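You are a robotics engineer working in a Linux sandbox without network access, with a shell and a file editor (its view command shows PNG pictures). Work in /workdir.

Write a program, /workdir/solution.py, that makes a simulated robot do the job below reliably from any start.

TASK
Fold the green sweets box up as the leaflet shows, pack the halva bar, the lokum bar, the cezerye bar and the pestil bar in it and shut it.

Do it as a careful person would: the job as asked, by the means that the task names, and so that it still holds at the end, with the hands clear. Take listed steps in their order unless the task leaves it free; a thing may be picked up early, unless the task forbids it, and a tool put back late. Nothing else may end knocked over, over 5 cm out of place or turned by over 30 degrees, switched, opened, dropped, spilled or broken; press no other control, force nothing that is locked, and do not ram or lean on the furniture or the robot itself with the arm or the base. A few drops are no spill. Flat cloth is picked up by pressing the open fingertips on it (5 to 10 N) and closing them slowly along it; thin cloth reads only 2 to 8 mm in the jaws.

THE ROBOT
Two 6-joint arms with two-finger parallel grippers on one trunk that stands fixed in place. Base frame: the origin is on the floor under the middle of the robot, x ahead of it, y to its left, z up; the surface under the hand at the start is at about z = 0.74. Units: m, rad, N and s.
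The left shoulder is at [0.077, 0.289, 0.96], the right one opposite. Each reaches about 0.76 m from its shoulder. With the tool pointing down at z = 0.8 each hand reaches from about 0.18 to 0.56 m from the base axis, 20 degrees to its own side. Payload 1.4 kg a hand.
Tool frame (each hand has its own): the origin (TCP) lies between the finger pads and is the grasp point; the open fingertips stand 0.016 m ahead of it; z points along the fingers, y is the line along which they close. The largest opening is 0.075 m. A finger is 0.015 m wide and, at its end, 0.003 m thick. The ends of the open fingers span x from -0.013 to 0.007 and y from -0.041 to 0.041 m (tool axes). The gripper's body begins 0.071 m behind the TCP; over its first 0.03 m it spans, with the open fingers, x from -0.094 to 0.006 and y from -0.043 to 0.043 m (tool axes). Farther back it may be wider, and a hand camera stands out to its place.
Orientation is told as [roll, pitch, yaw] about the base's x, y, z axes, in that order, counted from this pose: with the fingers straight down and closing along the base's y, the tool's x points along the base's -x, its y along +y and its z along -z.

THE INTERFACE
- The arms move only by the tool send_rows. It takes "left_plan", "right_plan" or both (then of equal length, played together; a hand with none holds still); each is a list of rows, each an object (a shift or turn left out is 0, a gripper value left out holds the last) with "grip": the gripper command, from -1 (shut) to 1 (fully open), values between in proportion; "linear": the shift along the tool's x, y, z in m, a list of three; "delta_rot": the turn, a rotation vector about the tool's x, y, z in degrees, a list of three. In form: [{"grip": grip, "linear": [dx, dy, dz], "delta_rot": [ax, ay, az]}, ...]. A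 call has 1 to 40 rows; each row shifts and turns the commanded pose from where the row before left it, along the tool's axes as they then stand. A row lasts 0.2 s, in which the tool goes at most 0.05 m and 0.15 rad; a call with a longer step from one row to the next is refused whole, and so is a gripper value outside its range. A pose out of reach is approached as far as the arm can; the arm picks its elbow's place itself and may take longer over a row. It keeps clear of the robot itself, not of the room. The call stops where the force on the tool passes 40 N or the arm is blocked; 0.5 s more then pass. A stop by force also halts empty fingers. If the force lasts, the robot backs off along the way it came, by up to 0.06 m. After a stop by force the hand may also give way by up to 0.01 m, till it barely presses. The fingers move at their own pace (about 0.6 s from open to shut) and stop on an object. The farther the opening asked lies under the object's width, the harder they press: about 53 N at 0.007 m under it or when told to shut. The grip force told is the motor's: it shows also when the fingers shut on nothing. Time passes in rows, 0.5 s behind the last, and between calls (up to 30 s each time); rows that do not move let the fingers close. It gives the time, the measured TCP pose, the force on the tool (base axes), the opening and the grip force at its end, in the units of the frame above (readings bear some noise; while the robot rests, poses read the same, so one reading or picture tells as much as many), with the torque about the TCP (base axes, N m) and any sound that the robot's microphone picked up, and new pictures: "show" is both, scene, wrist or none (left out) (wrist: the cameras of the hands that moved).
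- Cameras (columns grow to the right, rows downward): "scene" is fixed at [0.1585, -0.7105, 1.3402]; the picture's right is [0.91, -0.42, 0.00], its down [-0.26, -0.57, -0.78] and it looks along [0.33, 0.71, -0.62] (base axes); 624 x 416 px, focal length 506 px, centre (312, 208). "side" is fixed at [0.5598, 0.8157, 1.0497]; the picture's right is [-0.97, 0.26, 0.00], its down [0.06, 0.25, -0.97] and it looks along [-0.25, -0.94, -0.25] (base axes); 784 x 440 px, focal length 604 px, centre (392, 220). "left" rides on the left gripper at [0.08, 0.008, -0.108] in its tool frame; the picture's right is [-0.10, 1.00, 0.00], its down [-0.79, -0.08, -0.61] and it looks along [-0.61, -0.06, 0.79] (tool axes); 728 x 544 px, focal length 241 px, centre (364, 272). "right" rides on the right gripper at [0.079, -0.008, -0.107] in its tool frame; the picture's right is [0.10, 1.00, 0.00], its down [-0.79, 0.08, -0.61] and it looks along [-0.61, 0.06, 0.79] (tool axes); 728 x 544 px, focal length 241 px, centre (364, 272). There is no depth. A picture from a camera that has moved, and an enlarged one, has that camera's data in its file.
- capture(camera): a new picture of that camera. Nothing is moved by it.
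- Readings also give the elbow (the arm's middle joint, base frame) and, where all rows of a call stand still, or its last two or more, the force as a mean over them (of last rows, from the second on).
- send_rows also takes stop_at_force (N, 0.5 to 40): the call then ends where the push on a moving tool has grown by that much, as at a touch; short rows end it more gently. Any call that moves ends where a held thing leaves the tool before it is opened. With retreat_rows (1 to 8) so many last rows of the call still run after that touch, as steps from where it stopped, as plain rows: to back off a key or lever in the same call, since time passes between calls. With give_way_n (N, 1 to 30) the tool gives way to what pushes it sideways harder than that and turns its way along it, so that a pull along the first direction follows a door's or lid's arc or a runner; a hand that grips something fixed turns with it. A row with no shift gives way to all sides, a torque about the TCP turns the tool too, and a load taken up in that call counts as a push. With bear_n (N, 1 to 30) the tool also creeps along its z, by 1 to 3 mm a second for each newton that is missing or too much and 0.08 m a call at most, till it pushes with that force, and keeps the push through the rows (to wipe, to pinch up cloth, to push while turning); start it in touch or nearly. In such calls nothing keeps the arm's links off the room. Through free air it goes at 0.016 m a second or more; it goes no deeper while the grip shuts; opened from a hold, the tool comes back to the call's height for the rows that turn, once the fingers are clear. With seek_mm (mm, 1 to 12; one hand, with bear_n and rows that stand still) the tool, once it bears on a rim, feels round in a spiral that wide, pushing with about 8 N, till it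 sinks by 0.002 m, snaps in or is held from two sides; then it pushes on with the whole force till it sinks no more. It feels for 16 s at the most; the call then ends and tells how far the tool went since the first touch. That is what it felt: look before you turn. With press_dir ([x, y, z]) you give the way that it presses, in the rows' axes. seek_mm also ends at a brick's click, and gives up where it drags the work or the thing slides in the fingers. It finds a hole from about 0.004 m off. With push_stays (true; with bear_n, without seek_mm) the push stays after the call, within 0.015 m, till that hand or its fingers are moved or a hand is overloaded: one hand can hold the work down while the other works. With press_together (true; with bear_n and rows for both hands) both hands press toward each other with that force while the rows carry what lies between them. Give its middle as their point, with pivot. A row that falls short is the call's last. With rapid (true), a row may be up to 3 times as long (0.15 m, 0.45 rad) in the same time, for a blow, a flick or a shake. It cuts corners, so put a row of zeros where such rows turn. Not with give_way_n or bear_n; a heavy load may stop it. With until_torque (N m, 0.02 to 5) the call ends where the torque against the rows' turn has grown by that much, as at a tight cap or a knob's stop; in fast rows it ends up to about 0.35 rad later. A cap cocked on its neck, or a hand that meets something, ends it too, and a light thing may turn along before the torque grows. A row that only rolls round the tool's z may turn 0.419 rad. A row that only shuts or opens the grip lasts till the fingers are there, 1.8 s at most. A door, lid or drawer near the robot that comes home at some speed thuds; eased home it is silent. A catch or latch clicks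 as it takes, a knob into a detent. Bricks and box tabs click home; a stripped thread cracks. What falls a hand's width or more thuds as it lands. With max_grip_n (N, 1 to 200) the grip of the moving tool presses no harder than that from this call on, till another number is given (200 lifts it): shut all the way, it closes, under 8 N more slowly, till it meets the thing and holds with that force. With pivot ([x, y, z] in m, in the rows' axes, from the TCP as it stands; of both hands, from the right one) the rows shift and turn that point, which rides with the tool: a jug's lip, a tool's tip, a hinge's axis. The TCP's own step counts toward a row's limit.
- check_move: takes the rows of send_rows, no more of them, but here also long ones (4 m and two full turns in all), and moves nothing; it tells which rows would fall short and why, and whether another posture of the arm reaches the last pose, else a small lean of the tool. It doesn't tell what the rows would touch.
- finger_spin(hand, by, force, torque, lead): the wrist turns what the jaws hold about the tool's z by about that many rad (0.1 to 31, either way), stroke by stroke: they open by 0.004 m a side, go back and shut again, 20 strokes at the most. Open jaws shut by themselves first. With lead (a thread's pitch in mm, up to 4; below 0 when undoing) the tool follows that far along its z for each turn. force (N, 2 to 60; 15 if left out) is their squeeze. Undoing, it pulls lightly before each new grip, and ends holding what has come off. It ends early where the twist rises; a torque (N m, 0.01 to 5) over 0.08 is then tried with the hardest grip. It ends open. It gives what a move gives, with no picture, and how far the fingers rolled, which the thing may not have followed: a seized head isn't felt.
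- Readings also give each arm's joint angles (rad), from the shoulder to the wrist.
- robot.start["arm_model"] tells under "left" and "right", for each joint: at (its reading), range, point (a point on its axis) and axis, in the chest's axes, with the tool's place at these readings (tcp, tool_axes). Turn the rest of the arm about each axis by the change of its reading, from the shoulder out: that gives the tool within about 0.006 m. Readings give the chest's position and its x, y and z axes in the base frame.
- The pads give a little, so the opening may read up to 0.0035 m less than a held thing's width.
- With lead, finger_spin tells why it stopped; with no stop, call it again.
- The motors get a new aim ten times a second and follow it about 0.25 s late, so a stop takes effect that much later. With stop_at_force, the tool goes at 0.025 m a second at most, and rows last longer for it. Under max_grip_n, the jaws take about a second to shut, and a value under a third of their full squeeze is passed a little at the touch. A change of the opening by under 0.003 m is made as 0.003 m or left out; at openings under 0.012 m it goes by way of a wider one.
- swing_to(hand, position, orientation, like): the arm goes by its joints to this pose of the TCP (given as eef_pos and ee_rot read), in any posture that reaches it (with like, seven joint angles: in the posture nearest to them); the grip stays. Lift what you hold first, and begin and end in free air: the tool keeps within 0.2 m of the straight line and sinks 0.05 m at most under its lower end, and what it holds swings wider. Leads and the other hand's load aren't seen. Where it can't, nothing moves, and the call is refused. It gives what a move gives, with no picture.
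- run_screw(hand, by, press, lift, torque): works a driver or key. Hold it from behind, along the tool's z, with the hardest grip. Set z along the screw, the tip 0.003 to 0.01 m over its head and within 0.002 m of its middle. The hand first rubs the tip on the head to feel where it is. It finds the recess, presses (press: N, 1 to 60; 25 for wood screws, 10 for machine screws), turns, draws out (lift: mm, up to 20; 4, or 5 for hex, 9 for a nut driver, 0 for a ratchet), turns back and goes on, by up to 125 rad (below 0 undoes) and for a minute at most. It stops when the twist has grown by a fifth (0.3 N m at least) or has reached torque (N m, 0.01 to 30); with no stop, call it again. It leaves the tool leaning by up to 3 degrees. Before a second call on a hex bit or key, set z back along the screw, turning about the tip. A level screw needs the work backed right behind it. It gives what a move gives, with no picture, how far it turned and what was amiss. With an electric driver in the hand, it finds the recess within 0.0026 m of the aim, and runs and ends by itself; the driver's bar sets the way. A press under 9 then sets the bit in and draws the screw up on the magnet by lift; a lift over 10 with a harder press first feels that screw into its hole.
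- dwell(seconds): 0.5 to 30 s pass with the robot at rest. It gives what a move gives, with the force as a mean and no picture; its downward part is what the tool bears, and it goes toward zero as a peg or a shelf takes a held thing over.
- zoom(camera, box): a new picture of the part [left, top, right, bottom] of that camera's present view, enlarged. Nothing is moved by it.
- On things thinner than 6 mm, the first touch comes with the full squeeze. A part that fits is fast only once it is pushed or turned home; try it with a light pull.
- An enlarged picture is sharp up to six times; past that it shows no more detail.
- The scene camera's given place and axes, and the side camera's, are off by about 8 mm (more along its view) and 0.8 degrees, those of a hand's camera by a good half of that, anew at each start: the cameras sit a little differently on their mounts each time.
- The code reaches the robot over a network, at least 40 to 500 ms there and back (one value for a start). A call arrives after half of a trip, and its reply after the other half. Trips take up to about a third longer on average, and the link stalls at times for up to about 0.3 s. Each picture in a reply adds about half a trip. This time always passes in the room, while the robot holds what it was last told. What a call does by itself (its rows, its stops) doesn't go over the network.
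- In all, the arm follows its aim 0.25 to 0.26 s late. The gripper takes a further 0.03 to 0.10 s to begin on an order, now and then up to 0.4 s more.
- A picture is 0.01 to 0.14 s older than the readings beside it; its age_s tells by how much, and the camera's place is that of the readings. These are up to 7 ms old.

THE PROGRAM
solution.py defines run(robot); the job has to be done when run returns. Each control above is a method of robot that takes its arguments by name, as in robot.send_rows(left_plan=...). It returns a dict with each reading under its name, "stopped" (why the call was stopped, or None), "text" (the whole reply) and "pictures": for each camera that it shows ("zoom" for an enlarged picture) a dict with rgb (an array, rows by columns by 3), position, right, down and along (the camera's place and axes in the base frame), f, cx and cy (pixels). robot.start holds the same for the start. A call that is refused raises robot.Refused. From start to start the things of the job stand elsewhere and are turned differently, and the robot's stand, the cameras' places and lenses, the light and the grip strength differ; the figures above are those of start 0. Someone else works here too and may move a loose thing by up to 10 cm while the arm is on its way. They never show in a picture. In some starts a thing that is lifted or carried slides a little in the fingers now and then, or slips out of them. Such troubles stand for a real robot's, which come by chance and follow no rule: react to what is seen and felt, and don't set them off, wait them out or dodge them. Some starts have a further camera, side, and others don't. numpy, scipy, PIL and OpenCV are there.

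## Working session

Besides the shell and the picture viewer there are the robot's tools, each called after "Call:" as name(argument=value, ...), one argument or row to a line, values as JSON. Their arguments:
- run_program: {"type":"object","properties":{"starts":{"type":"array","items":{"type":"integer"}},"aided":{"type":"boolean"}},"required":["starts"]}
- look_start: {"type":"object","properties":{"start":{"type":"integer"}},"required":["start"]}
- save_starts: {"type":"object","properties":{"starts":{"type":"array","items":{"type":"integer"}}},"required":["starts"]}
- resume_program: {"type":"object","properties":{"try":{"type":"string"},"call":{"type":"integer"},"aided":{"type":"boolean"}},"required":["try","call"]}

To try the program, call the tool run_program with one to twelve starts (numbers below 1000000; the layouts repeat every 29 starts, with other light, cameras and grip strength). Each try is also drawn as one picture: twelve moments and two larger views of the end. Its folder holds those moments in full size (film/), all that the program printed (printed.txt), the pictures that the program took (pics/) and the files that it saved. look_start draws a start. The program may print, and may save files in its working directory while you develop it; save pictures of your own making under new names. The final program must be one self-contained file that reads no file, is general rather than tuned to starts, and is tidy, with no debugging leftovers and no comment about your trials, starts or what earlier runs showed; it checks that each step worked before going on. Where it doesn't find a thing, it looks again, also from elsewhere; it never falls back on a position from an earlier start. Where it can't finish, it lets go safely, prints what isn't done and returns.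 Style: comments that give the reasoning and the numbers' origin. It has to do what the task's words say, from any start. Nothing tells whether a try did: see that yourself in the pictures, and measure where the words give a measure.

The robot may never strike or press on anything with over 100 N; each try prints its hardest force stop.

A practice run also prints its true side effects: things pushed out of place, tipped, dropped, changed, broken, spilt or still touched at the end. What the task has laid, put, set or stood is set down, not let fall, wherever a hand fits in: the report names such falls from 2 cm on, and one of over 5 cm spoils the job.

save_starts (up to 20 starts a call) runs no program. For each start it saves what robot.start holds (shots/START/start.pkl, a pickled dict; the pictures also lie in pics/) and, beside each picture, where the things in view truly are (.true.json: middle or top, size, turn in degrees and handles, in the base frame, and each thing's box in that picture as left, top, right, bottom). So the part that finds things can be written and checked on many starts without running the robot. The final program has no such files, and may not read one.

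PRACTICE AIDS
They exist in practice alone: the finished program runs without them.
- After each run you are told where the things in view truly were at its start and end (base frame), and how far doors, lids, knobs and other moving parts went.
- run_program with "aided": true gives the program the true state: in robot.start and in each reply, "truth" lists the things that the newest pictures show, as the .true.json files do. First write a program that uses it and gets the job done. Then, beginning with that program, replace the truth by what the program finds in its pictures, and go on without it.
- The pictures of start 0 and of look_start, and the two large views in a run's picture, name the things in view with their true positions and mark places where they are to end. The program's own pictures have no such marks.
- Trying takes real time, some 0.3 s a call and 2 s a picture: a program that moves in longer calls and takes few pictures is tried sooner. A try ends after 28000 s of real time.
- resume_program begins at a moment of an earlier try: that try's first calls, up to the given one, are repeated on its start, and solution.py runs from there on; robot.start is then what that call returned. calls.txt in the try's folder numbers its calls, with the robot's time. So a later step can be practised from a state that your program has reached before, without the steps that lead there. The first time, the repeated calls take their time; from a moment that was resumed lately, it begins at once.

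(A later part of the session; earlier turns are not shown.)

```bash
cd /workdir && cat dev/see.py dev/dbg.py dev/x.py dev/full.py dev/off.py
```

```text
# ---------------------------------------------------------------- finding things
def placed(points, poses):
    """Points (in a thing's axes, z from the table) at each of its poses x, y, yaw."""
    c, s = np.cos(np.radians(poses[:, 2:])), np.sin(np.radians(poses[:, 2:]))
    x, y, z = points.T
    return np.stack([poses[:, :1] + c * x - s * y, poses[:, 1:2] + s * x + c * y, TABLE + z + 0 * c], -1)

def search(score, middle, half, count):
    """The pose with the best score within a range, by sampling ever closer round the best few."""
    poses = middle + RNG.uniform(-1, 1, (count, 3)) * half
    spread = np.array(half) / count ** (1 / 3) * 2
    for keep in (30, 12, 6, 3, 2, 1):
        best = poses[np.argsort(-np.concatenate([score(poses[i:i + 2000]) for i in range(0, len(poses), 2000)]))[:keep]]
        poses = np.r_[best, np.repeat(best, 600 // keep, 0) + RNG.normal(0, 1, (600, 3)) * spread]
        spread = spread * 0.5
    return best[0], score(best)[0]

def sampled(view, image, P):
    """An image's values at points, and 0 where they are out of the picture."""
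    uv = view.project(P)[0].astype(np.float32)
    return cv2.remap(image, uv[..., 0], uv[..., 1], cv2.INTER_LINEAR, borderValue=0)

def unhidden(view):
    """1 where the picture shows no arm."""
    mask = np.ones(view.rgb.shape[:2], np.float32)
    centres, radii = view.balls
    uv, depth = view.project(centres)
    for c, d, r, far in zip(uv, depth, radii, np.linalg.norm(centres - view.pos, axis=1)):
        if d > r and far > r + 0.03:
            cv2.circle(mask, np.round(c).astype(int).tolist(), int(view.f * r * np.sqrt(far / d) / d) + 2, 0, -1)
    return mask

def find_box(box, views, half):
    """The box, folded as it is, moved within a range to where its silhouette lies nearest to that of the green in the pictures."""
    Rs, ts = frames = box.frames()
    rim = (ts[E_PANEL] + apply(Rs[E_PANEL], E_POINT + 0.002 * E_OUT))[::3]
    seen = []
    for v in views:
        green, shown = v.feat[..., 0] > 0.08, unhidden(v)
        far = sum(cv2.distanceTransform((~(m & (shown > 0))).astype(np.uint8), cv2.DIST_L2, 3) for m in (green, ~green))
        image = shown * (0.7 - np.minimum(far * np.linalg.norm(v.pos - box.pos) / v.f, 0.05) / 0.05)
        seen.append((v, image.astype(np.float32), (rim[first_hit(frames, v.pos, rim - v.pos)[1] < 0] - [*box.pos[:2], TABLE]) @ box.R))
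    def score(poses):
        return np.mean([sampled(v, image, placed(points, poses)).mean(1) for v, image, points in seen], 0)
    x, y, yaw = search(score, np.r_[box.pos[:2], box.yaw], half, 8000)[0]
    return Box([x, y, box.pos[2]], Rz(yaw), box.ang)

# Log red over green, log blue over green and log brightness, each less that of the table's wood, which takes out a camera's colour cast.
COLOURS = {'wood': (0, 0, -0.15), 'green': (-0.65, 0.2, -0.6), 'grey': (-0.17, 0.3, -0.9), 'halva': (-0.18, 0.25, 0.3),
           'lokum': (0.18, 0.41, -0.05), 'cezerye': (0.3, -0.3, -0.15), 'pestil': (0.06, 0.64, -0.75)}
BARS = ('halva', 'lokum', 'cezerye', 'pestil')
BAR = np.array([0.0425, 0.016, 0.0095])     # half sizes

def colours(view):
    """For each colour, how much each pixel belongs to it (0 where an arm is in the way)."""
    r, g, b = np.log(cv2.GaussianBlur(view.rgb.astype(np.float32), (0, 0), 0.7) + 6).transpose(2, 0, 1)
    hue = np.dstack([r - g, b - g, g])
    wood = hue[(np.abs(hue[..., 0] - 0.27) < 0.17) & (np.abs(hue[..., 1] + 0.5) < 0.27)]
    hue -= np.median(wood, 0) if len(wood) > 2000 else np.float32([0.21, -0.36, 4.9])
    far = np.array([np.square((hue - np.float32(c)) * np.float32([1, 1, 0.25])).sum(2) for c in COLOURS.values()])
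    near = np.exp((far.min(0) - far) / 0.015)
    return dict(zip(COLOURS, near / near.sum(0) * unhidden(view)))

def ring(a, b):
    """Points round a rectangle with these half sizes."""
    return np.array([(u * a, s * b) for s in (-1, 1) for u in np.linspace(-0.9, 0.9, 7)] + [(s * a, u * b) for s in (-1, 1) for u in (-0.7, -0.25, 0.25, 0.7)])

def level(points, z):
    return np.c_[points, np.full(len(points), z)]

def find_bar(name, views, middle=(0.42, 0.0), half=(0.36, 0.66), taken=()):
    """A bar's block and how well it matches (0 to 1): its colour just inside its outline, and table or card just outside."""
    images = []
    for v in views:
        c = v.colours = v.colours or colours(v)
        # Print and glare are as white as the halva's wrapper.
        own = c[name] + 0.5 * c['halva'] * (name != 'halva')
        images.append((own - c['wood'] - 0.5 * c['green'] - 0.3 * c['grey'], c['wood'] + c['green'] - own, c[name], sum(c.values())))
    inside, outside = ring(*BAR[:2] - 0.002), ring(*BAR[:2] + 0.003)
    points = np.concatenate([level(p, z) for p in (inside, outside) for z in (0.001, 2 * BAR[2])])
    def score(poses):
        P, total, shown = placed(points, poses), 0, 0
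        for v, (own, ground, _, seen) in zip(views, images):
            a, b = np.split(P, 2, 1)
            # A point beside the bar is hidden by it at one of the two heights at most.
            match = sampled(v, own, a).mean(1) + np.maximum(*np.split(sampled(v, ground, b), 2, 1)).mean(1)
            part = sampled(v, seen, P).mean(1)
            weight = part / np.linalg.norm(a[:, 0] - v.pos, axis=1) ** 2
            total, shown = total + weight * match / 2, shown + weight * part
        return total / (shown + 1.5) - sum(np.linalg.norm(poses[:, :2] - other[:2], axis=1) < 0.025 for other in taken)
    cells = np.stack(np.meshgrid(*[np.arange(m - h, m + h, 0.005) for m, h in zip(middle, half)], [TABLE + BAR[2]], indexing='ij'), -1)[:, :, 0]
    plan = sum(sampled(v, image[2], cells) for v, image in zip(views, images)) / (0.5 + sum(sampled(v, image[3], cells) for v, image in zip(views, images)))
    spots = cv2.GaussianBlur(plan, (0, 0), 2) - 2 * cv2.GaussianBlur(plan, (0, 0), 9)
    found = []
    for _ in range(5):
        i, j = np.unravel_index(spots.argmax(), spots.shape)
        spots[max(i - 6, 0):i + 7, max(j - 6, 0):j + 7] = -9
        found.append(search(score, np.r_[cells[i, j, :2], 0], (0.03, 0.03, 90), 1500))
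    (x, y, yaw), match = max(found, key=lambda f: f[1])
    return block((x, y, TABLE + BAR[2]), BAR, Rz(yaw)), match

SHEET = np.array([0.21, 0.149, 0.004])      # the leaflet is an A3 sheet that leans back on its stand at 60 degrees
def find_leaflet(views):
    """The leaflet's block and how well it matches: white along its margin, and wood before its foot and beside its lower corners."""
    def on_sheet(points):
        return level(np.array(points), 0) @ Rx(60).T + [0, 0, 0.003]
    margin = on_sheet([(x, 0.005) for x in np.linspace(-0.2, 0.2, 11)] + [(s * 0.205, y) for s in (-1, 1) for y in np.linspace(0.01, 0.29, 12)])
    beside = np.r_[[(x, -0.008, 0) for x in np.linspace(-0.2, 0.2, 11)], on_sheet([(s * 0.218, y) for s in (-1, 1) for y in np.linspace(0.01, 0.15, 8)])]
    images = []
    for v in views:
        c = v.colours = v.colours or colours(v)
        white = cv2.GaussianBlur(c['halva'] + 0.7 * c['grey'] - c['wood'], (0, 0), 2)
        images.append((white, cv2.GaussianBlur(c['wood'] - 0.5 * c['halva'], (0, 0), 2)))
    def score(poses):
        return np.mean([sampled(v, white, placed(margin, poses)).mean(1) + sampled(v, wood, placed(beside, poses)).mean(1) for v, (white, wood) in zip(views, images)], 0) / 2
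    (x, y, yaw), match = search(score, (0.62, 0, -90), (0.25, 0.4, 40), 20000)
    R = Rz(yaw) @ Rx(60)
    return block([x, y, TABLE + 0.003] + SHEET[1] * R[:, 1], SHEET, R), match

def snap(W, cameras):
    return [W.place_view(c, W.robot.capture(camera=c)['pictures'][c]) for c in cameras]

def look(W, cameras, tries=({},)):
    """Update the state from new pictures; `tries` lists crease angles that the box may have. Gives the views."""
    views, guesses = snap(W, cameras), [W.box.with_(t) for t in tries]
    while True:
        best = W.trial(views, guesses)
        if best.share < 0.7:
            # The box may have been moved; a fit at another place has to be clearly better.
            places = [find_box(g, views, (0.13, 0.13, 45)) for g in (best.box, guesses[-1])[:len(guesses)]]
            places.append(max((W.trial(views, [p], WIDE, 0.02) for p in places), key=lambda t: t.score).box)
            moved = W.trial(views, [Box(places[-1].pos, places[-1].R, g.ang) for g in guesses] + [best.box], WIDE, 0.02)
            best = moved if moved.score > best.score + 0.08 * best.seen.sum() + 10 else best
            note('  SEARCH', 'moved' if best is moved else 'same', round(best.share, 2), round(moved.share, 2))
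        if len(views) == len(W.cameras) or best.share > 0.45 and np.linalg.norm(best.box.pos + best.step[:3] - W.box.pos) < 0.015:
            break
        views += snap(W, [c for c in W.cameras if c not in cameras])
    if best.share < 0.3:
        raise Trouble('the box is not where it was')
    W.accept(best, views)
    looked(W, views, best)
    return views

def taken_by(W, name):
    """The places of the other bars."""
    return [W.things[n][0] for n in BARS if n != name and n in W.things] + [W.box.at(x, 3) for n, x in W.packed.items() if n != name]

def find_bars(W, views, names):
    """The halva comes last, since glare on another bar looks like it."""
    for name in names:
        W.things.pop(name, None)
    for name in sorted(names, key=lambda n: n == 'halva'):
        bar, match = find_bar(name, views, taken=taken_by(W, name))
        note('  bar', name, mm(bar[0][:2], 0), round(float(match), 2))
        if match > 0.42:
            W.things[name] = bar

def overview(W, lean, x=0.3, y=0.3):
    """Pictures from high over each side of the table, with the fingers pointing forward by `lean` so that they hide less of it."""
    for h, s in sorted(zip(HANDS, (1, -1)), key=lambda o: o[1] * W.hands[o[0]].tip()[1]):
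        travel(W, h, (np.array([x + 0.002 * lean, s * y, 0.97]), leaning(lean, 180, 180)), OPEN)

def calibrate(W, matches):
    """Find each camera's place on its hand from the fingertips in its picture; this takes a plain ground behind them."""
    for h, hand in W.hands.items():
        if matches[h] < 0.5:
            eye, match = find_eye(hand, W.robot.zoom(camera=h, box=[250, 200, 480, 372])['pictures']['zoom'])
            note('  eye', h, mm(eye - hand.mount[0]), round(float(match), 2))
            if match > matches[h]:
                hand.eye, matches[h] = (eye, hand.eye[1]), match

def survey(W):
    """Find the flat blank, the leaflet and the bars."""
    matches, W.box = dict.fromkeys(HANDS, 0.3), Box((0.38, 0, TABLE + CARD / 2), np.eye(3))
    calibrate(W, matches)
    for x, y in ((0.3, 0.3), (0.27, 0.2), (0.3, 0.42)):
        overview(W, 0, x, y)
        calibrate(W, matches)
        views = snap(W, W.cameras)
        guesses = [find_box(Box((0.38, 0, TABLE + CARD / 2), Rz(yaw)), views, (0.25, 0.35, 50)) for yaw in (0, 90, 180, 270)]
        best = W.trial(views, guesses, (0.06, 0.045, 0.03) + WIDE, 0.05)
        note('  blank', round(best.share, 2))
        if best.share < 0.55:
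            continue
        W.accept(best, views)
        looked(W, views, best)
        overview(W, 28, x, y)
        views += look(W, HANDS)
        leaflet, match = find_leaflet(views)
        note('  leaflet', mm(leaflet[0][:2], 0), round(float(match), 2))
        find_bars(W, views, BARS)
        if match > 0.3 and len(W.things) >= len(BARS):
            W.things['leaflet'] = leaflet
            # The table reaches at least as far as what lies on it.
            points = [W.box.at(*1000 * p, 0, n) for n in NAMES for p in PANELS[n]['outline']] + [W.things[n][0] for n in BARS]
            points += [leaflet[0] + s * SHEET[0] * leaflet[1][:, 0] for s in (-1, 1)]
            W.table = cv2.convexHull(np.float32(points)[:, :2].copy())
            return
    raise Trouble('the blank, the leaflet or a bar was not found')
TRUE={'front wall':'front','wall top':'top','inner wall':'inner','back wall':'back','lid':'lid','lid flap':'flap','left side':'side-','right side':'side+','left front ear':'fear-','right front ear':'fear+','left back ear':'bear-','right back ear':'bear+','left lid wing':'wing-','right lid wing':'wing+'}
def true_box(truth,prev=None):
    T={t['name']:t for t in truth}
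    b=T['green sweets box']; ang=dict(prev.ang) if prev else {}
    for n,t in T.items():
        if n[17:] in TRUE: ang[TRUE[n[17:]]]=t['now']
    B=Box([*b['centre'][:2],0.7415],Rz(b['yaw']),ang); B.tilt=b.get('tilt'); B.z=b['centre'][2]
    B.known=[TRUE[n[17:]] for n in T if n[17:] in TRUE]
    return B
def draw(box,view,name=None,extra=None,up=1):
    im=cv2.resize(view.rgb[:,:,::-1].copy(),None,fx=up,fy=up,interpolation=cv2.INTER_CUBIC)
    e=visible_edges(box,view)
    off,w=find_edges(view,e,0.002)
    for uv,ww,o,sc in zip(e['uv'],w,off,e['scale']):
        cv2.circle(im,tuple(np.round(((uv+0.5)*up-0.5)*16).astype(int).tolist()),16,(0,255,255) if ww>0 and abs(o)<max(1,0.001*sc) else (0,0,255),-1,cv2.LINE_AA,4)
    for P in (extra if extra is not None else []):
        uv=view.project(P)[0]; cv2.circle(im,tuple(np.round(((uv+0.5)*up-0.5)*16).astype(int).tolist()),32,(255,0,255),-1,cv2.LINE_AA,4)
    if name: cv2.imwrite(name,im)
    return im
def loadpic(f):
    import json
    p=json.load(open(f[:-4]+'.json')); p['rgb']=cv2.imread(f)[:,:,::-1].copy(); return p
LOG=open('log.txt','w')
def note(*a):
    print(*a,file=LOG,flush=True)
def mm(v,k=1): return np.round(np.asarray(v)*1000,k).tolist()
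np.set_printoptions(suppress=True,linewidth=200)
class Counted:
    """dev: counts calls, keeps the truth of the last pictures"""
    def __init__(s,r,n=0): s.r,s.n,s.start,s.Refused,s.replies=r,n,r.start,r.Refused,[]
    def __getattr__(s,k):
        def f(**kw):
            s.n+=1; r=getattr(s.r,k)(**kw)
            s.latest=r
            if k=='capture': s.replies=s.replies[-5:]+[(s.n,kw['camera'],r)]
            return r
        return f
def freeze(W):
    d={k:v for k,v in W.__dict__.items() if k not in('robot','hands','fixed','box','last','play')}; d['rng']=RNG.bit_generator.state
    d['box']=(W.box.pos,W.box.R,W.box.ang); d['fixed']={c:(v.pos,v.R,v.f,v.c,v.size) for c,v in W.fixed.items()}
    d['hands']={h:{**H.__dict__,'chain':H.chain.__dict__} for h,H in W.hands.items()}
    return copy.deepcopy(d)
def thaw(d,robot=None):
    d=copy.deepcopy(d)
    def mk(cls,dd):
        o=cls.__new__(cls); o.__dict__.update(dd); return o
    W=mk(World,d); W.robot=robot; W.last=getattr(robot,'start',None); W.box=Box(*d['box'])
    W.fixed={c:mk(View,dict(pos=v[0],R=v[1],f=v[2],c=v[3],size=v[4],_feat=None)) for c,v in d['fixed'].items()}
    W.hands={h:mk(Hand,{**H,'chain':mk(Chain,H['chain'])}) for h,H in d['hands'].items()}
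    W.cameras=[*HANDS,*W.fixed]; W.__dict__.update({**dict(clicks=0,packed={},tries=Counter(),whim=0.0,slipped=False),**W.__dict__})
    return W
def save(W,tag):
    pickle.dump((freeze(W),W.robot.n),open(f'state_{W.robot.n:04d}.pkl','wb')); note('STEP',tag,'call',W.robot.n,'t',round(W.last['t']),'real',round(time.time()-T0),'cpu',round(time.process_time()))
T0=time.time()
def begun(W,name):
    if W.robot: save(W,f'{name} #{W.tries[name]}')
def peek(W):
    if not W.robot: return
    T=known_truth([W.robot.capture(camera=c) for c in W.fixed])
    if T is not None: note('  PEEK',W.robot.n,' '.join(f'{k} {T.ang[k]:.0f}' for k in HINGES if k in T.known and k[1:4]!='ear'),T.tilt)
TR=open('trace.pkl','wb')
_took=World.took
def took(W,r):
    _took(W,r); T=known_truth([r])
    pickle.dump(dict(n=W.robot.n,t=r['t'],box=(W.box.pos,W.box.R),true=None if T is None else (T.pos,T.R,{k:T.ang[k] for k in T.known},T.tilt),
        hands={h:dict(pose=H.true(),aim=H.true(H.aim),push=H.push,width=H.width,force=H.force) for h,H in W.hands.items()}),TR); TR.flush()
    return r
World.took=took
def load(robot,path):
    d,n=pickle.load(open(path,'rb'))
    if 'rng' in d: RNG.bit_generator.state=d['rng']
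    return thaw(d,Counted(robot,n))
def known_truth(replies):
    T=None; kn=set()
    for r in replies:
        if 'truth' in r:
            try: T=true_box(r['truth'],T); kn|=set(T.known)
            except KeyError: pass
    if T is not None: T.known=kn
    return T
_look=look
def look(W,cameras,tries=({},)):
    pickle.dump((freeze(W),list(cameras),list(tries)),open(f'look_{W.robot.n+1:04d}.pkl','wb'))
    return _look(W,cameras,tries)
def looked(W,views,best):
    rs=W.robot.replies[-len(views):]; T=known_truth([r[2] for r in rs]); b=W.box
    head='look',rs[0][0],''.join(v.camera[0] for v in views),f'{best.good.sum()}/{best.seen.sum()}'
    if T is None: note(*head,mm(b.pos,0),round(b.yaw),' '.join(f'{k} {v:.0f}' for k,v in b.ang.items() if abs(v)>1.5 and len(views)>1))
    else:
        note(*head,'off',mm(b.pos-T.pos,0),round((b.yaw-T.yaw+180)%360-180),' '.join(f'{k} {b.ang[k]:.0f}/{T.ang[k]:.0f}' for k in HINGES if k in T.known and abs(b.ang[k]-T.ang[k])>3))
        pickle.dump((T.pos,T.R,{k:T.ang[k] for k in T.known}),open(f'true_{rs[0][0]:04d}.pkl','wb'))
NS=[0]; TRACE=[0]; BRIEF=[0]
def trace(W,h,keys,every=1,**options):
    H=W.hands[h]
    for n in range(0,len(keys),every):
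        ok=_move(W,h,keys[n:n+every],**options); G=W.last[h+'_grip_force']
        r=W.robot.zoom(camera=h,box=[164,120,564,420]); cv2.imwrite(f's_{NS[0]:03d}.png',r['pictures']['zoom']['rgb'][:,:,::-1]); NS[0]+=1
        T=known_truth([r]); p,R=H.true(); pa,Ra=H.true(H.aim)
        tips=[np.round(W.box.local(p+R@(TIP+[0,s*H.width/2,0])),1).tolist() for s in(-1,1)]
        if NS[0]%TRACE[0]==0: note(' s',NS[0]-1,h[0],*np.round(tips).tolist()[:1+(H.width>0.002)],f'w{H.width*1000:.0f}','lag',np.round((pa+Ra@TIP-p-R@TIP)@W.box.R*1000).tolist(),'P',np.round(H.push[:3]@W.box.R).tolist(),
             '' if T is None else ' '.join(f'{k} {T.ang[k]:.0f}' for k in HINGES if k in T.known and abs(T.ang[k]-W.box.ang[k])>2)+f' {mm((T.pos-W.box.pos)[:2]@W.box.R[:2,:2],0)} {T.tilt}')
        if not ok and not W.slipped: break
    return ok
_move=move
def move(W,h,keys,**options):
    return trace(W,h,keys,**options) if TRACE[0] else _move(W,h,keys,**options)
def run(robot):
    try: run2(robot)
    except Exception:
        import traceback; note(''.join(l for l in traceback.format_exc().splitlines(True) if '^^' not in l)[-700:])
def run2(robot):
    W=World(Counted(robot))
    try:
        survey(W); work(W); note('DONE')
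    except Trouble as e: note('GIVE UP',e)
    clear_hands(W); save(W,'end'); peek(W); print(dict(W.tries))
import os,sys,pickle
os.makedirs('/tmp/off',exist_ok=True); _cwd=os.getcwd(); os.chdir('/tmp/off')
exec(''.join(open('/workdir/dev/'+f).read() for f in('base.py','model.py','kin.py','core.py','plan.py','eye.py','see.py','fold.py','job.py','dbg.py','x.py')))
os.chdir(_cwd)
class Fake:
    def __init__(s,n): s.start=pickle.load(open(f'/workdir/shots/{n}/start.pkl','rb'))
def why(W,h,s,touching=(),mate=None):
    """binding constraints for one key"""
    hand=W.hands[h]; out={}
    depth=np.r_[TIP[2]-hand_balls(s.opening)[:,2],[1]*(3+ARM_BALLS)]; margin=np.clip(0.003+0.1*depth,0,0.012)
    for told in (0,1):
        p,R=hand.told(s.p[None],s.R[None],s.push[None]) if told else (s.p[None],s.R[None])
        q,room,j=hand.chain.ik(p,R); out['room%d'%told]=float(((room+0.02)/0.05 if told else (room-0.03)/0.2)[0]),int(np.argmin(np.minimum(q-hand.chain.lo,hand.chain.hi-q)))
        c,r=arm_balls(p,R,j,s.opening)
        g=np.where(depth>0.02+told,c[...,2]-r-TABLE-CARD,1)[0]/margin; out['table%d'%told]=g.min(),g.argmin()
        for name,b in (TRUNK if told else {**TRUNK,**W.things,**panel_blocks(s.box or W.box)}).items():
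            counts=depth>0.045 if name in touching else depth<1 if name==h else True
            g=np.where(counts,block_gap(c,r,b)-(0.003 if told else -0.004*(name in TRUNK)),1)[0]/margin; out[name+str(told)]=g.min(),g.argmin()
    return ' '.join(f'{k}:{v[0]:.2f}#{v[1]}' for k,v in sorted(out.items(),key=lambda kv:kv[1][0])[:2])
def diag(W,st,n=3):
    keys=st.keys(W.box,np.arange(len(st.cost)))
    for h in HANDS:
        sc=np.array([ease(W,h,s.p,s.R,s.opening,s.box,NOBODY,st.touching,-9,s.push) for s in keys[::2]+keys[-1:]])
        for i in np.argsort(st.cost-sc.min(0))[:n]:
            j=sc[:,i].argmin(); s=(st.steps(W.box,i)[::2]+st.steps(W.box,i)[-1:])[j]
            print(h,i,round(sc[j,i],2),'cost',round(st.cost[i],2),'key',2*j,'z',s.R[:,2].round(2),'x',s.R[:,0].round(2),why(W,h,s,st.touching))

import json,glob
def shot_truth(n): return sum([json.load(open(f))['things'] for f in glob.glob(f'/workdir/shots/{n}/pics/000_*.true.json')],[])

def offline(W,verbose=True):
    """perfect tracking, no pictures; reports how near the commanded poses come"""
    g=globals(); W.stat=dict(calls=0,rows=0,looks=0,arm=9,trunk=9)
    def play(commands,opening=None,rest=2,**options):
        n=0
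        for h,w in (opening or {}).items(): W.hands[h].opening=W.hands[h].width=np.atleast_1d(w)[-1]
        for h in opening or {}:
            if options.get('max_grip_n')==16 and W.hands[h].width==0: W.hands[h].width=0.06
        for h,c in commands.items():
            H=W.hands[h]; n=max(n,len(H.rows(c))); H.q=H.aim.copy()
            P,Q=H.chain.fk(np.array(c)); a,r=arm_balls(P,Q,H.chain.ik(P,Q)[2],H.opening); m=shape_of(W,other(h))
            gap=ball_gap(a,r,m[1],m[2]); tr=min(block_gap(a,r,b).min() for k,b in TRUNK.items() if k!=h)
            if hasattr(W,'out') and (gap.min()<0.002 or tr<0.0): W.out.append(f'NEAR({h[0]},{mm(gap.min(),0)},{mm(tr,0)})')
            if verbose and (gap.min()<0.006 or tr<0.002): print('   NEAR',h,'row',gap.argmin(),'of',len(gap),mm(gap.min()),'trunk',mm(tr))
            W.stat['arm']=min(W.stat['arm'],gap.min()); W.stat['trunk']=min(W.stat['trunk'],tr)
        W.stat['calls']+=1; W.stat['rows']+=n+rest
        W.last={h+'_grip_force':0 for h in HANDS}; W.last['t']=0
        return True
    W.play=play; W.true=None
    def look(W,cams,*a,**k): W.stat['looks']+=len(cams)
    g['look']=look; g['truth_now']=g['save']=lambda *a,**k:None; g['note']=print if verbose else lambda *a:None
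    Hand.learn=lambda s,b:None
    return W
```

```bash
cd /workdir && sed -n 1,270p dev/fold.py
```

```text
# ---------------------------------------------------------------- a fingertip on a panel
def _finger_edges():
    """Points along the four long edges of a finger: x, y from the pad, z."""
    up = np.r_[np.arange(0, 0.016, 0.001), np.arange(0.016, 0.047, 0.002)]
    thick = 0.0025 + 0.17 * up + 0.25 * np.maximum(up - 0.026, 0)
    front, rear = 0 * up + 0.006, -0.0053 - 0.85 * up
    return np.concatenate([np.c_[x, y, TIP[2] - up] for x, y in ((front, 0 * up), (front, thick), (rear, 0 * up), (rear, 0.0013 + thick / 2))])
FINGER_EDGES = _finger_edges()
SHUT_EDGES = np.r_[FINGER_EDGES, FINGER_EDGES * [1, -1, 1]]

def within(name, uv):
    """Whether points in the flat blank's axes lie on a panel (its convex hull)."""
    ring = cv2.convexHull(PANELS[name]['outline'].astype(np.float32))[:, 0].astype(float)
    t = np.roll(ring, -1, 0) - ring
    return np.all(uv @ np.c_[t[:, 1], -t[:, 0]].T <= np.sum(ring * np.c_[t[:, 1], -t[:, 0]], 1) + 1e-7, -1)

def normal(box, name, face=-1):
    return face * box.frames()[0][NAMES.index(name)][:, 2]

def way_off(box, name, face=-1):
    """The way off a panel's face: along its normal, but never down into the table."""
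    away = normal(box, name, face)
    away[2] = max(away[2], 0)
    return away / np.linalg.norm(away)

def touch(box, name, spot, R, opening, face=-1, finger=None):
    """TCP places, one for each R, at which a fingertip lies on a face of a panel (-1: the box's outside) at `spot` (mm).
    Where the finger's shank meets the panel's edge first, it stays that much short.
    `finger` is the side (+-1 along the tool's y) of the one that touches, if the jaws are open.
    Also gives the places of contact in the flat blank's axes."""
    Rs, ts = box.frames()
    Rp, t = Rs[NAMES.index(name)], ts[NAMES.index(name)]
    if finger is None:
        rays, tip = SHUT_EDGES @ R.transpose(0, 2, 1), R @ TIP
    else:
        side = np.stack([1 + 0 * finger, finger, 1 + 0 * finger], -1)[:, None]
        rays = ((FINGER_EDGES + [0, opening / 2, 0]) * side) @ R.transpose(0, 2, 1)
        tip = R @ TIP + R[..., 1] * finger[:, None] * opening / 2
    p = box.at(*spot, 0, name) - tip
    # The tip stays a centimetre under the panel's highest edge, so that this can't slip off it.
    brim = (PANELS[name]['outline'] @ Rp[2, :2]).max() + t[2]
    away = way_off(box, name, face)
    p[:, 2] = np.maximum(np.minimum(p[:, 2], brim - 0.010 - 0.1 * min(brim - TABLE, 0.04) + 0.022 * away[2] - tip[:, 2]), box.pos[2] - rays[..., 2].min(1))
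    local, d = (p[:, None] + rays - t) @ Rp, away @ Rp
    shift = (face * CARD / 2 - local[..., 2]) / d[2]
    hits = local[..., :2] + shift[..., None] * d[:2]
    shift = np.where(within(name, hits), shift, 0)
    return p + shift.max(1)[:, None] * away, hits[np.arange(len(p)), shift.argmax(1)]

def lever(name, uv):
    """How far points of a panel are from its crease."""
    x, y, _ = PANELS[name]['axis']
    return np.abs((uv - PANELS[name]['pivot'][:2]) @ [-y, x])

# A crease bent this far (degrees) ... keeps this much; past about 115 degrees it is crushed and keeps more.
PEAKS, KEPT = (0, 12, 42, 106, 138, 160), (0, 0, 17, 56, 79, 93)
def keeps(peak):
    return np.interp(peak, PEAKS, KEPT)

def peak_for(kept):
    return np.interp(kept, KEPT[1:], PEAKS[1:])

def turns(angles, axis):
    return rv(np.radians(angles)[:, None] * np.eye(3)[axis])

# ---------------------------------------------------------------- strokes
class Stroke:
    """A move in many variants. keys(box, k) lists its steps for the variants k; the first and last are in free air.
    `touching` names the panels that the fingers are meant to meet."""
    def __init__(self, box, keys, cost, touching):
        steps = keys(box, np.arange(len(cost)))
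        self.box, self.keys, self.touching = box, keys, touching
        self.limit = dict.fromkeys(HANDS, 2.0)     # the ease that something else allows each hand and variant
        self.held = len(steps)                     # for how many steps the other hand holds the box
        self.cost = cost + np.max([s.cost + 0 * cost for s in steps], 0)
        hardest = int(np.argmax([np.abs(s.push).max() for s in steps]))
        self.samples = [steps[i] for i in sorted({*np.linspace(0, len(steps) - 1, 9).astype(int), 1, hardest})]
        # How well the hand clears the box itself is the same wherever the box lies.
        self.bound = np.full(len(cost), 1.3)
        for s in self.samples:
            k, balls = np.flatnonzero(self.bound > 0), hand_balls(s.opening)
            if len(k):
                c = s.p[k, None] + balls[:, :3] @ s.R[k].transpose(0, 2, 1)
                self.bound[k] = np.minimum(self.bound[k], clearance(c, balls[:, 3], panel_blocks(s.box), touching))
    def rate(self, W, h, box, quick=False, most=60, mate=NOBODY):
        """The best variants for a hand, with their ease less their cost; reach sifts them before clearance does."""
        samples = [s if box is self.box else s.carried(self.box, box) for s in (self.samples[2::3] if quick else self.samples)]
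        score = np.minimum(self.bound, self.limit[h])
        k = np.flatnonzero(score > 0.15)
        score = score[k]
        for step in ('reach', 'clearance'):
            for s in samples:
                if len(k):
                    new = (W.hands[h].chain.ik(s.p[k], s.R[k])[1] - 0.03) / 0.2 if step == 'reach' else ease(W, h, s.p[k], s.R[k], s.opening, s.box, mate, self.touching, 0.1, s.push[k])
                    score = np.minimum(score, new)
                    k, score = k[score > 0.15], score[score > 0.15]
            if step == 'reach' and mate is not NOBODY and len(k):
                s = samples[len(samples) // 2]
                score = np.minimum(score, ease(W, h, s.p[k], s.R[k], s.opening, s.box, mate, self.touching, 0.1, s.push[k]))
                k, score = k[score > 0.15], score[score > 0.15]
            order = np.argsort(self.cost[k] - score)
            if step == 'reach':
                order = order[:150:3] if quick else order[:400]
            k, score = k[order], score[order]
        return [(worth, h, i) for worth, i in zip(score - self.cost[k], k[:most])]
    def steps(self, box, i):
        return [s.one() for s in self.keys(box, np.array([i]))]

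def sweep(W, h, steps):
    """The balls of an arm along a stroke."""
    return shape_of(W, h, [steps[j] for j in np.linspace(0, len(steps) - 1, 11).astype(int)])

def press_poses(W, h, places, states, mate, force):
    """Poses of the shut fingers on these places (listed best first), best first, each with its worth."""
    i, lean, toward, spin = grid(np.arange(len(places)), (12, 26, 38, 50), np.arange(0, 360, 30), np.arange(0, 360, 24))
    R = leaning(lean, toward, spin)
    p = np.array(places)[i] - apply(R, lowest_corner(R))
    cost = 0.002 * lean + 0.02 * i
    _, room, joints = W.hands[h].chain.ik(p, R)
    score = np.minimum((room - 0.03) / 0.2, 1.3)
    if len(mate[0]):
        # Crossed arms lock each other in: each wrist has to keep to its own side of the other.
        apart = (joints[:, 1, 1, None] - mate[0][:, 4 - ARM_BALLS, 1]) * (1 if h == 'left' else -1)
        score = np.minimum(score, 0.4 + apart.min(1) / 0.1)
    for box, who in [(states[0], (mate[0][::max(1, len(mate[0]) - 1)], [], mate[2]))] + [(b, NOBODY) for b in states[1:]] + [(states[0], mate)]:
        k = np.flatnonzero(score > 0.15)
        k = k[np.argsort((cost - score)[k])]
        if who is mate:
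            score[k[150:]], k = 0, k[:150]
        if len(k):
            score[k] = np.minimum(score[k], ease(W, h, p[k], R[k], 0.0, box, who, ROLL * int(places[0][2] > TABLE + 0.02), floor=0.15, push=np.r_[-force * UP, 0, 0, 0]))
    return [(score[k] - cost[k], (p[k], R[k])) for k in np.argsort(cost - score)[:4] if score[k] > 0.15]

def look_again(W, h):
    """A last look from a hand before it touches the box; if that has been moved, the stroke has to be planned anew."""
    before = W.box
    W.loosen(0.002, 1)
    look(W, [h])
    if max(np.linalg.norm(W.box.at(0, y) - before.at(0, y)) for y in (-100, 100)) > 0.025:
        raise Trouble('the box has moved')

def press(W, h, pose):
    """Come down on the box from just above, looking first, and keep it pressed on the table."""
    before = W.box
    look_again(W, h)
    p, R = carried(pose, before, W.box)
    move(W, h, [Key(p + 0.004 * UP, R)] + [Key(p, R, loads=[(-u * HOLD * UP, TIP)]) for u in (0.2, 0.6, 1)])
    W.hands[h].holds = True

HOLD = 14.0
def pair(W, stroke, box, spots):
    """The best hand and variant for a stroke with the box at this place, and poses for the other hand on the spots."""
    options = sorted(sum((stroke.rate(W, h, box) for h in HANDS), []), reverse=True)
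    best = -9, None, None, None
    for worth, h, i in options[:1] + options[2:40:7]:
        if worth < best[0] + 0.15:
            break
        if not spots:
            return worth, h, i, None
        steps = stroke.steps(box, i)[:stroke.held]
        states = [steps[j].box for j in np.linspace(0, len(steps) - 4, 6).astype(int)]
        poses = press_poses(W, other(h), [box.at(*s) for s in spots], states, sweep(W, h, steps), HOLD)
        if poses and min(worth, poses[0][0]) > best[0]:
            best = min(worth, poses[0][0]), h, i, poses
    return best

# ---------------------------------------------------------------- sliding the box to where a stroke is easy
def shifted(box, d):
    """The box moved by x, y (m) and turned (degrees)."""
    return Box(box.pos + [d[0], d[1], 0], Rz(d[2]) @ box.R, box.ang)

def slide_path(W, d):
    """The steps of a slide, which turns the box before, while or after shifting it, or None. The box must
    meet nothing on the way, and its floor must stay where the table is known to be."""
    Rs, ts = W.box.frames()
    rim = (ts[E_PANEL] + apply(Rs[E_PANEL], E_POINT))[::3] - W.box.pos
    end = shifted(W.box, d)
    if any(cv2.pointPolygonTest(W.table, end.at(x, y)[:2].tolist(), False) < 0 for x in (-90, 90) for y in (-60, 60)):
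        return None
    for corner in np.array([np.array(d) / 2, (d[0], d[1], 0), (0, 0, d[2])]):
        path = np.concatenate([np.linspace(a, b, int(np.abs((b - a) / [0.02, 0.02, 7]).max()) + 2) for a, b in ((0 * corner, corner), (corner, d))])
        points = np.array([W.box.pos + [x, y, 0] + rim @ Rz(turn).T for x, y, turn in path])
        gap = np.min([block_gap(points, 0, b).min(1) for b in (TRUNK['plate'], TRUNK['column'], *W.things.values())], 0)
        if gap.min() >= min(0.012, gap[0] - 0.001):
            return path
    return None

def handles(box):
    """Places where the jaws can pinch a standing wall: panel, spot and the bearing of its outside."""
    out = [('side' + t, (s * 120, y), 90 - 90 * s) for t, s in SIDES for y in (0, -30, 30) if box.ang['side' + t] > 55]
    return out + [('front', (x, -90), -90) for x in (0, -40, 40) if min(box.ang[n] for n in ('front', 'top', 'inner')) > 80]
SIDES = (('+', 1), ('-', -1))

def drag_stroke(box, path):
    """The open fingertips press on the floor and take the box along, since they grip it twice as well as the table does."""
    out, side, flip = grid(np.arange(0, 180, 20), np.arange(-40, 41, 10), (90, -90))
    R_all = turns(out, 2) @ turns(side, 0) @ turns(flip, 2) @ R0
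    def keys(box, k):
        def key(d, press, ahead=np.zeros(3)):
            b = shifted(box, d)
            R, pull = b.R @ R_all[k], 0.3 * ahead * [1, 1, 0] / (np.linalg.norm(ahead[:2]) + 0.001)
            return Key(b.at(0, 0, 1.5) - apply(R, lowest_corner(R) * [1, 0, 1]), R, 0.06, b, [(press * (pull - UP), TIP)])
        on = [key(path[0], press) for press in (2, 6, 12)] + [key(b, 12, b - a) for a, b in zip(path, path[1:])] + [key(path[-1], press) for press in (8, 2)]
        return [on[0].off(z * UP) for z in (0.025, 0.005)] + on + [on[-1].off(z * UP) for z in (0.006, 0.03)]
    return Stroke(box, keys, 0.003 * np.abs(side), ())

def slide_stroke(box, path, only=None):
    """The jaws pinch a wall and take the box along, lifted a little so that they don't press it on the table."""
    grips = [g for g in handles(box) if only in (None, g[0])]
    if not grips:
        return drag_stroke(box, path)
    j, side, flip = grid(np.arange(len(grips)), np.arange(-40, 41, 10), (90, -90))
    out = np.array([g[2] for g in grips])[j]
    R_all = turns(out, 2) @ turns(side, 0) @ turns(flip, 2) @ R0
    def keys(box, k):
        def key(d, lift, opening):
            b = shifted(box, d)
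            R = b.R @ R_all[k]
            return Key(np.array([b.at(*spot, 0, name) for name, spot, _ in grips])[j[k]] + lift * UP - R @ TIP, R, max(opening, 0.004), b, ask=opening)
        first = [key(path[0], 0.05, 0.034), key(path[0], 0, 0.034)] + [key(path[0], 0, 0)] * 5
        return first + [key(d, 0.004, 0) for d in path] + [key(path[-1], 0, 0)] + [key(path[-1], z, 0.034) for z in (0, 0, 0.05)]
    return Stroke(box, keys, 0.003 * np.abs(side) + 0.03 * (j % 3 > 0), [g[0] for g in grips] + ['top', 'inner'])

def better_place(W, stroke, spots, now):
    """The slide that makes a stroke easiest for the least effort, or None; found by sampling ever closer round the best."""
    def effort(d):
        return 0.1 + 1.2 * np.hypot(d[0], d[1]) + 0.002 * abs(d[2])
    found = []
    for spread in (1, 1.5, 0.5, 0.3):
        middle = max(found)[1] if found and spread < 1 else np.r_[(np.array([0.38, 0]) - W.box.pos[:2]) / 2, 0]
        tries = middle + spread * RNG.normal(0, 1, (200, 3)) * [0.04, 0.06, 30]
        for d in itertools.islice((d for d in tries if slide_path(W, d) is not None), 20):
            b = shifted(W.box, d)
            worths = [max([o[0] for o in stroke.rate(W, h, b, True)], default=-1) for h in HANDS]
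            if spots:
                far = [np.linalg.norm(b.pos[:2] - W.hands[other(h)].chain.foot[:2]) for h in HANDS]
                worths = np.minimum(worths, (0.64 - np.array(far)) / 0.1)
            found.append((min(max(worths), 1.0) - effort(d), tuple(d)))
    best = now, None
    for guess, d in sorted(found, reverse=True)[:8]:
        if guess > best[0] + 0.1:
            worth = min(pair(W, stroke, shifted(W.box, d), spots)[0], pair(W, slide_stroke(W.box, slide_path(W, d)), W.box, ())[0] + 0.4, 1.0) - effort(d)
            best = max(best, (worth, d), key=lambda o: o[0])
    return best[1]

def slide(W, d):
    reached = perform(W, slide_stroke(W.box, slide_path(W, d)), may_slide=False, max_grip_n=20)
    W.box = reached.box.with_(W.box.ang)
    W.loosen(0.008, 3)
    observe(W)

def choose(W, stroke, spots=(), may_slide=True):
    """As `pair`, after sliding the box to a better place if that pays."""
    # Where a stroke has failed, another variant of it gets its chance.
    stroke.cost = stroke.cost + RNG.uniform(0, W.whim, len(stroke.cost))
    worth, h, i, poses = pair(W, stroke, W.box, spots)
    for _ in range(3):
        d = better_place(W, stroke, spots, worth) if may_slide and worth < 0.55 else None
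        if d is None:
            break
        note('SLIDE', round(worth, 2), np.round(d, 3))
        slide(W, d)
        worth, h, i, poses = pair(W, stroke, W.box, spots)
        if worth > 0.3:
            break
    note('READY', str(h), i, round(worth, 2))
    return worth, h, i, poses

def get_ready(W, stroke, spots=(), may_slide=True):
```

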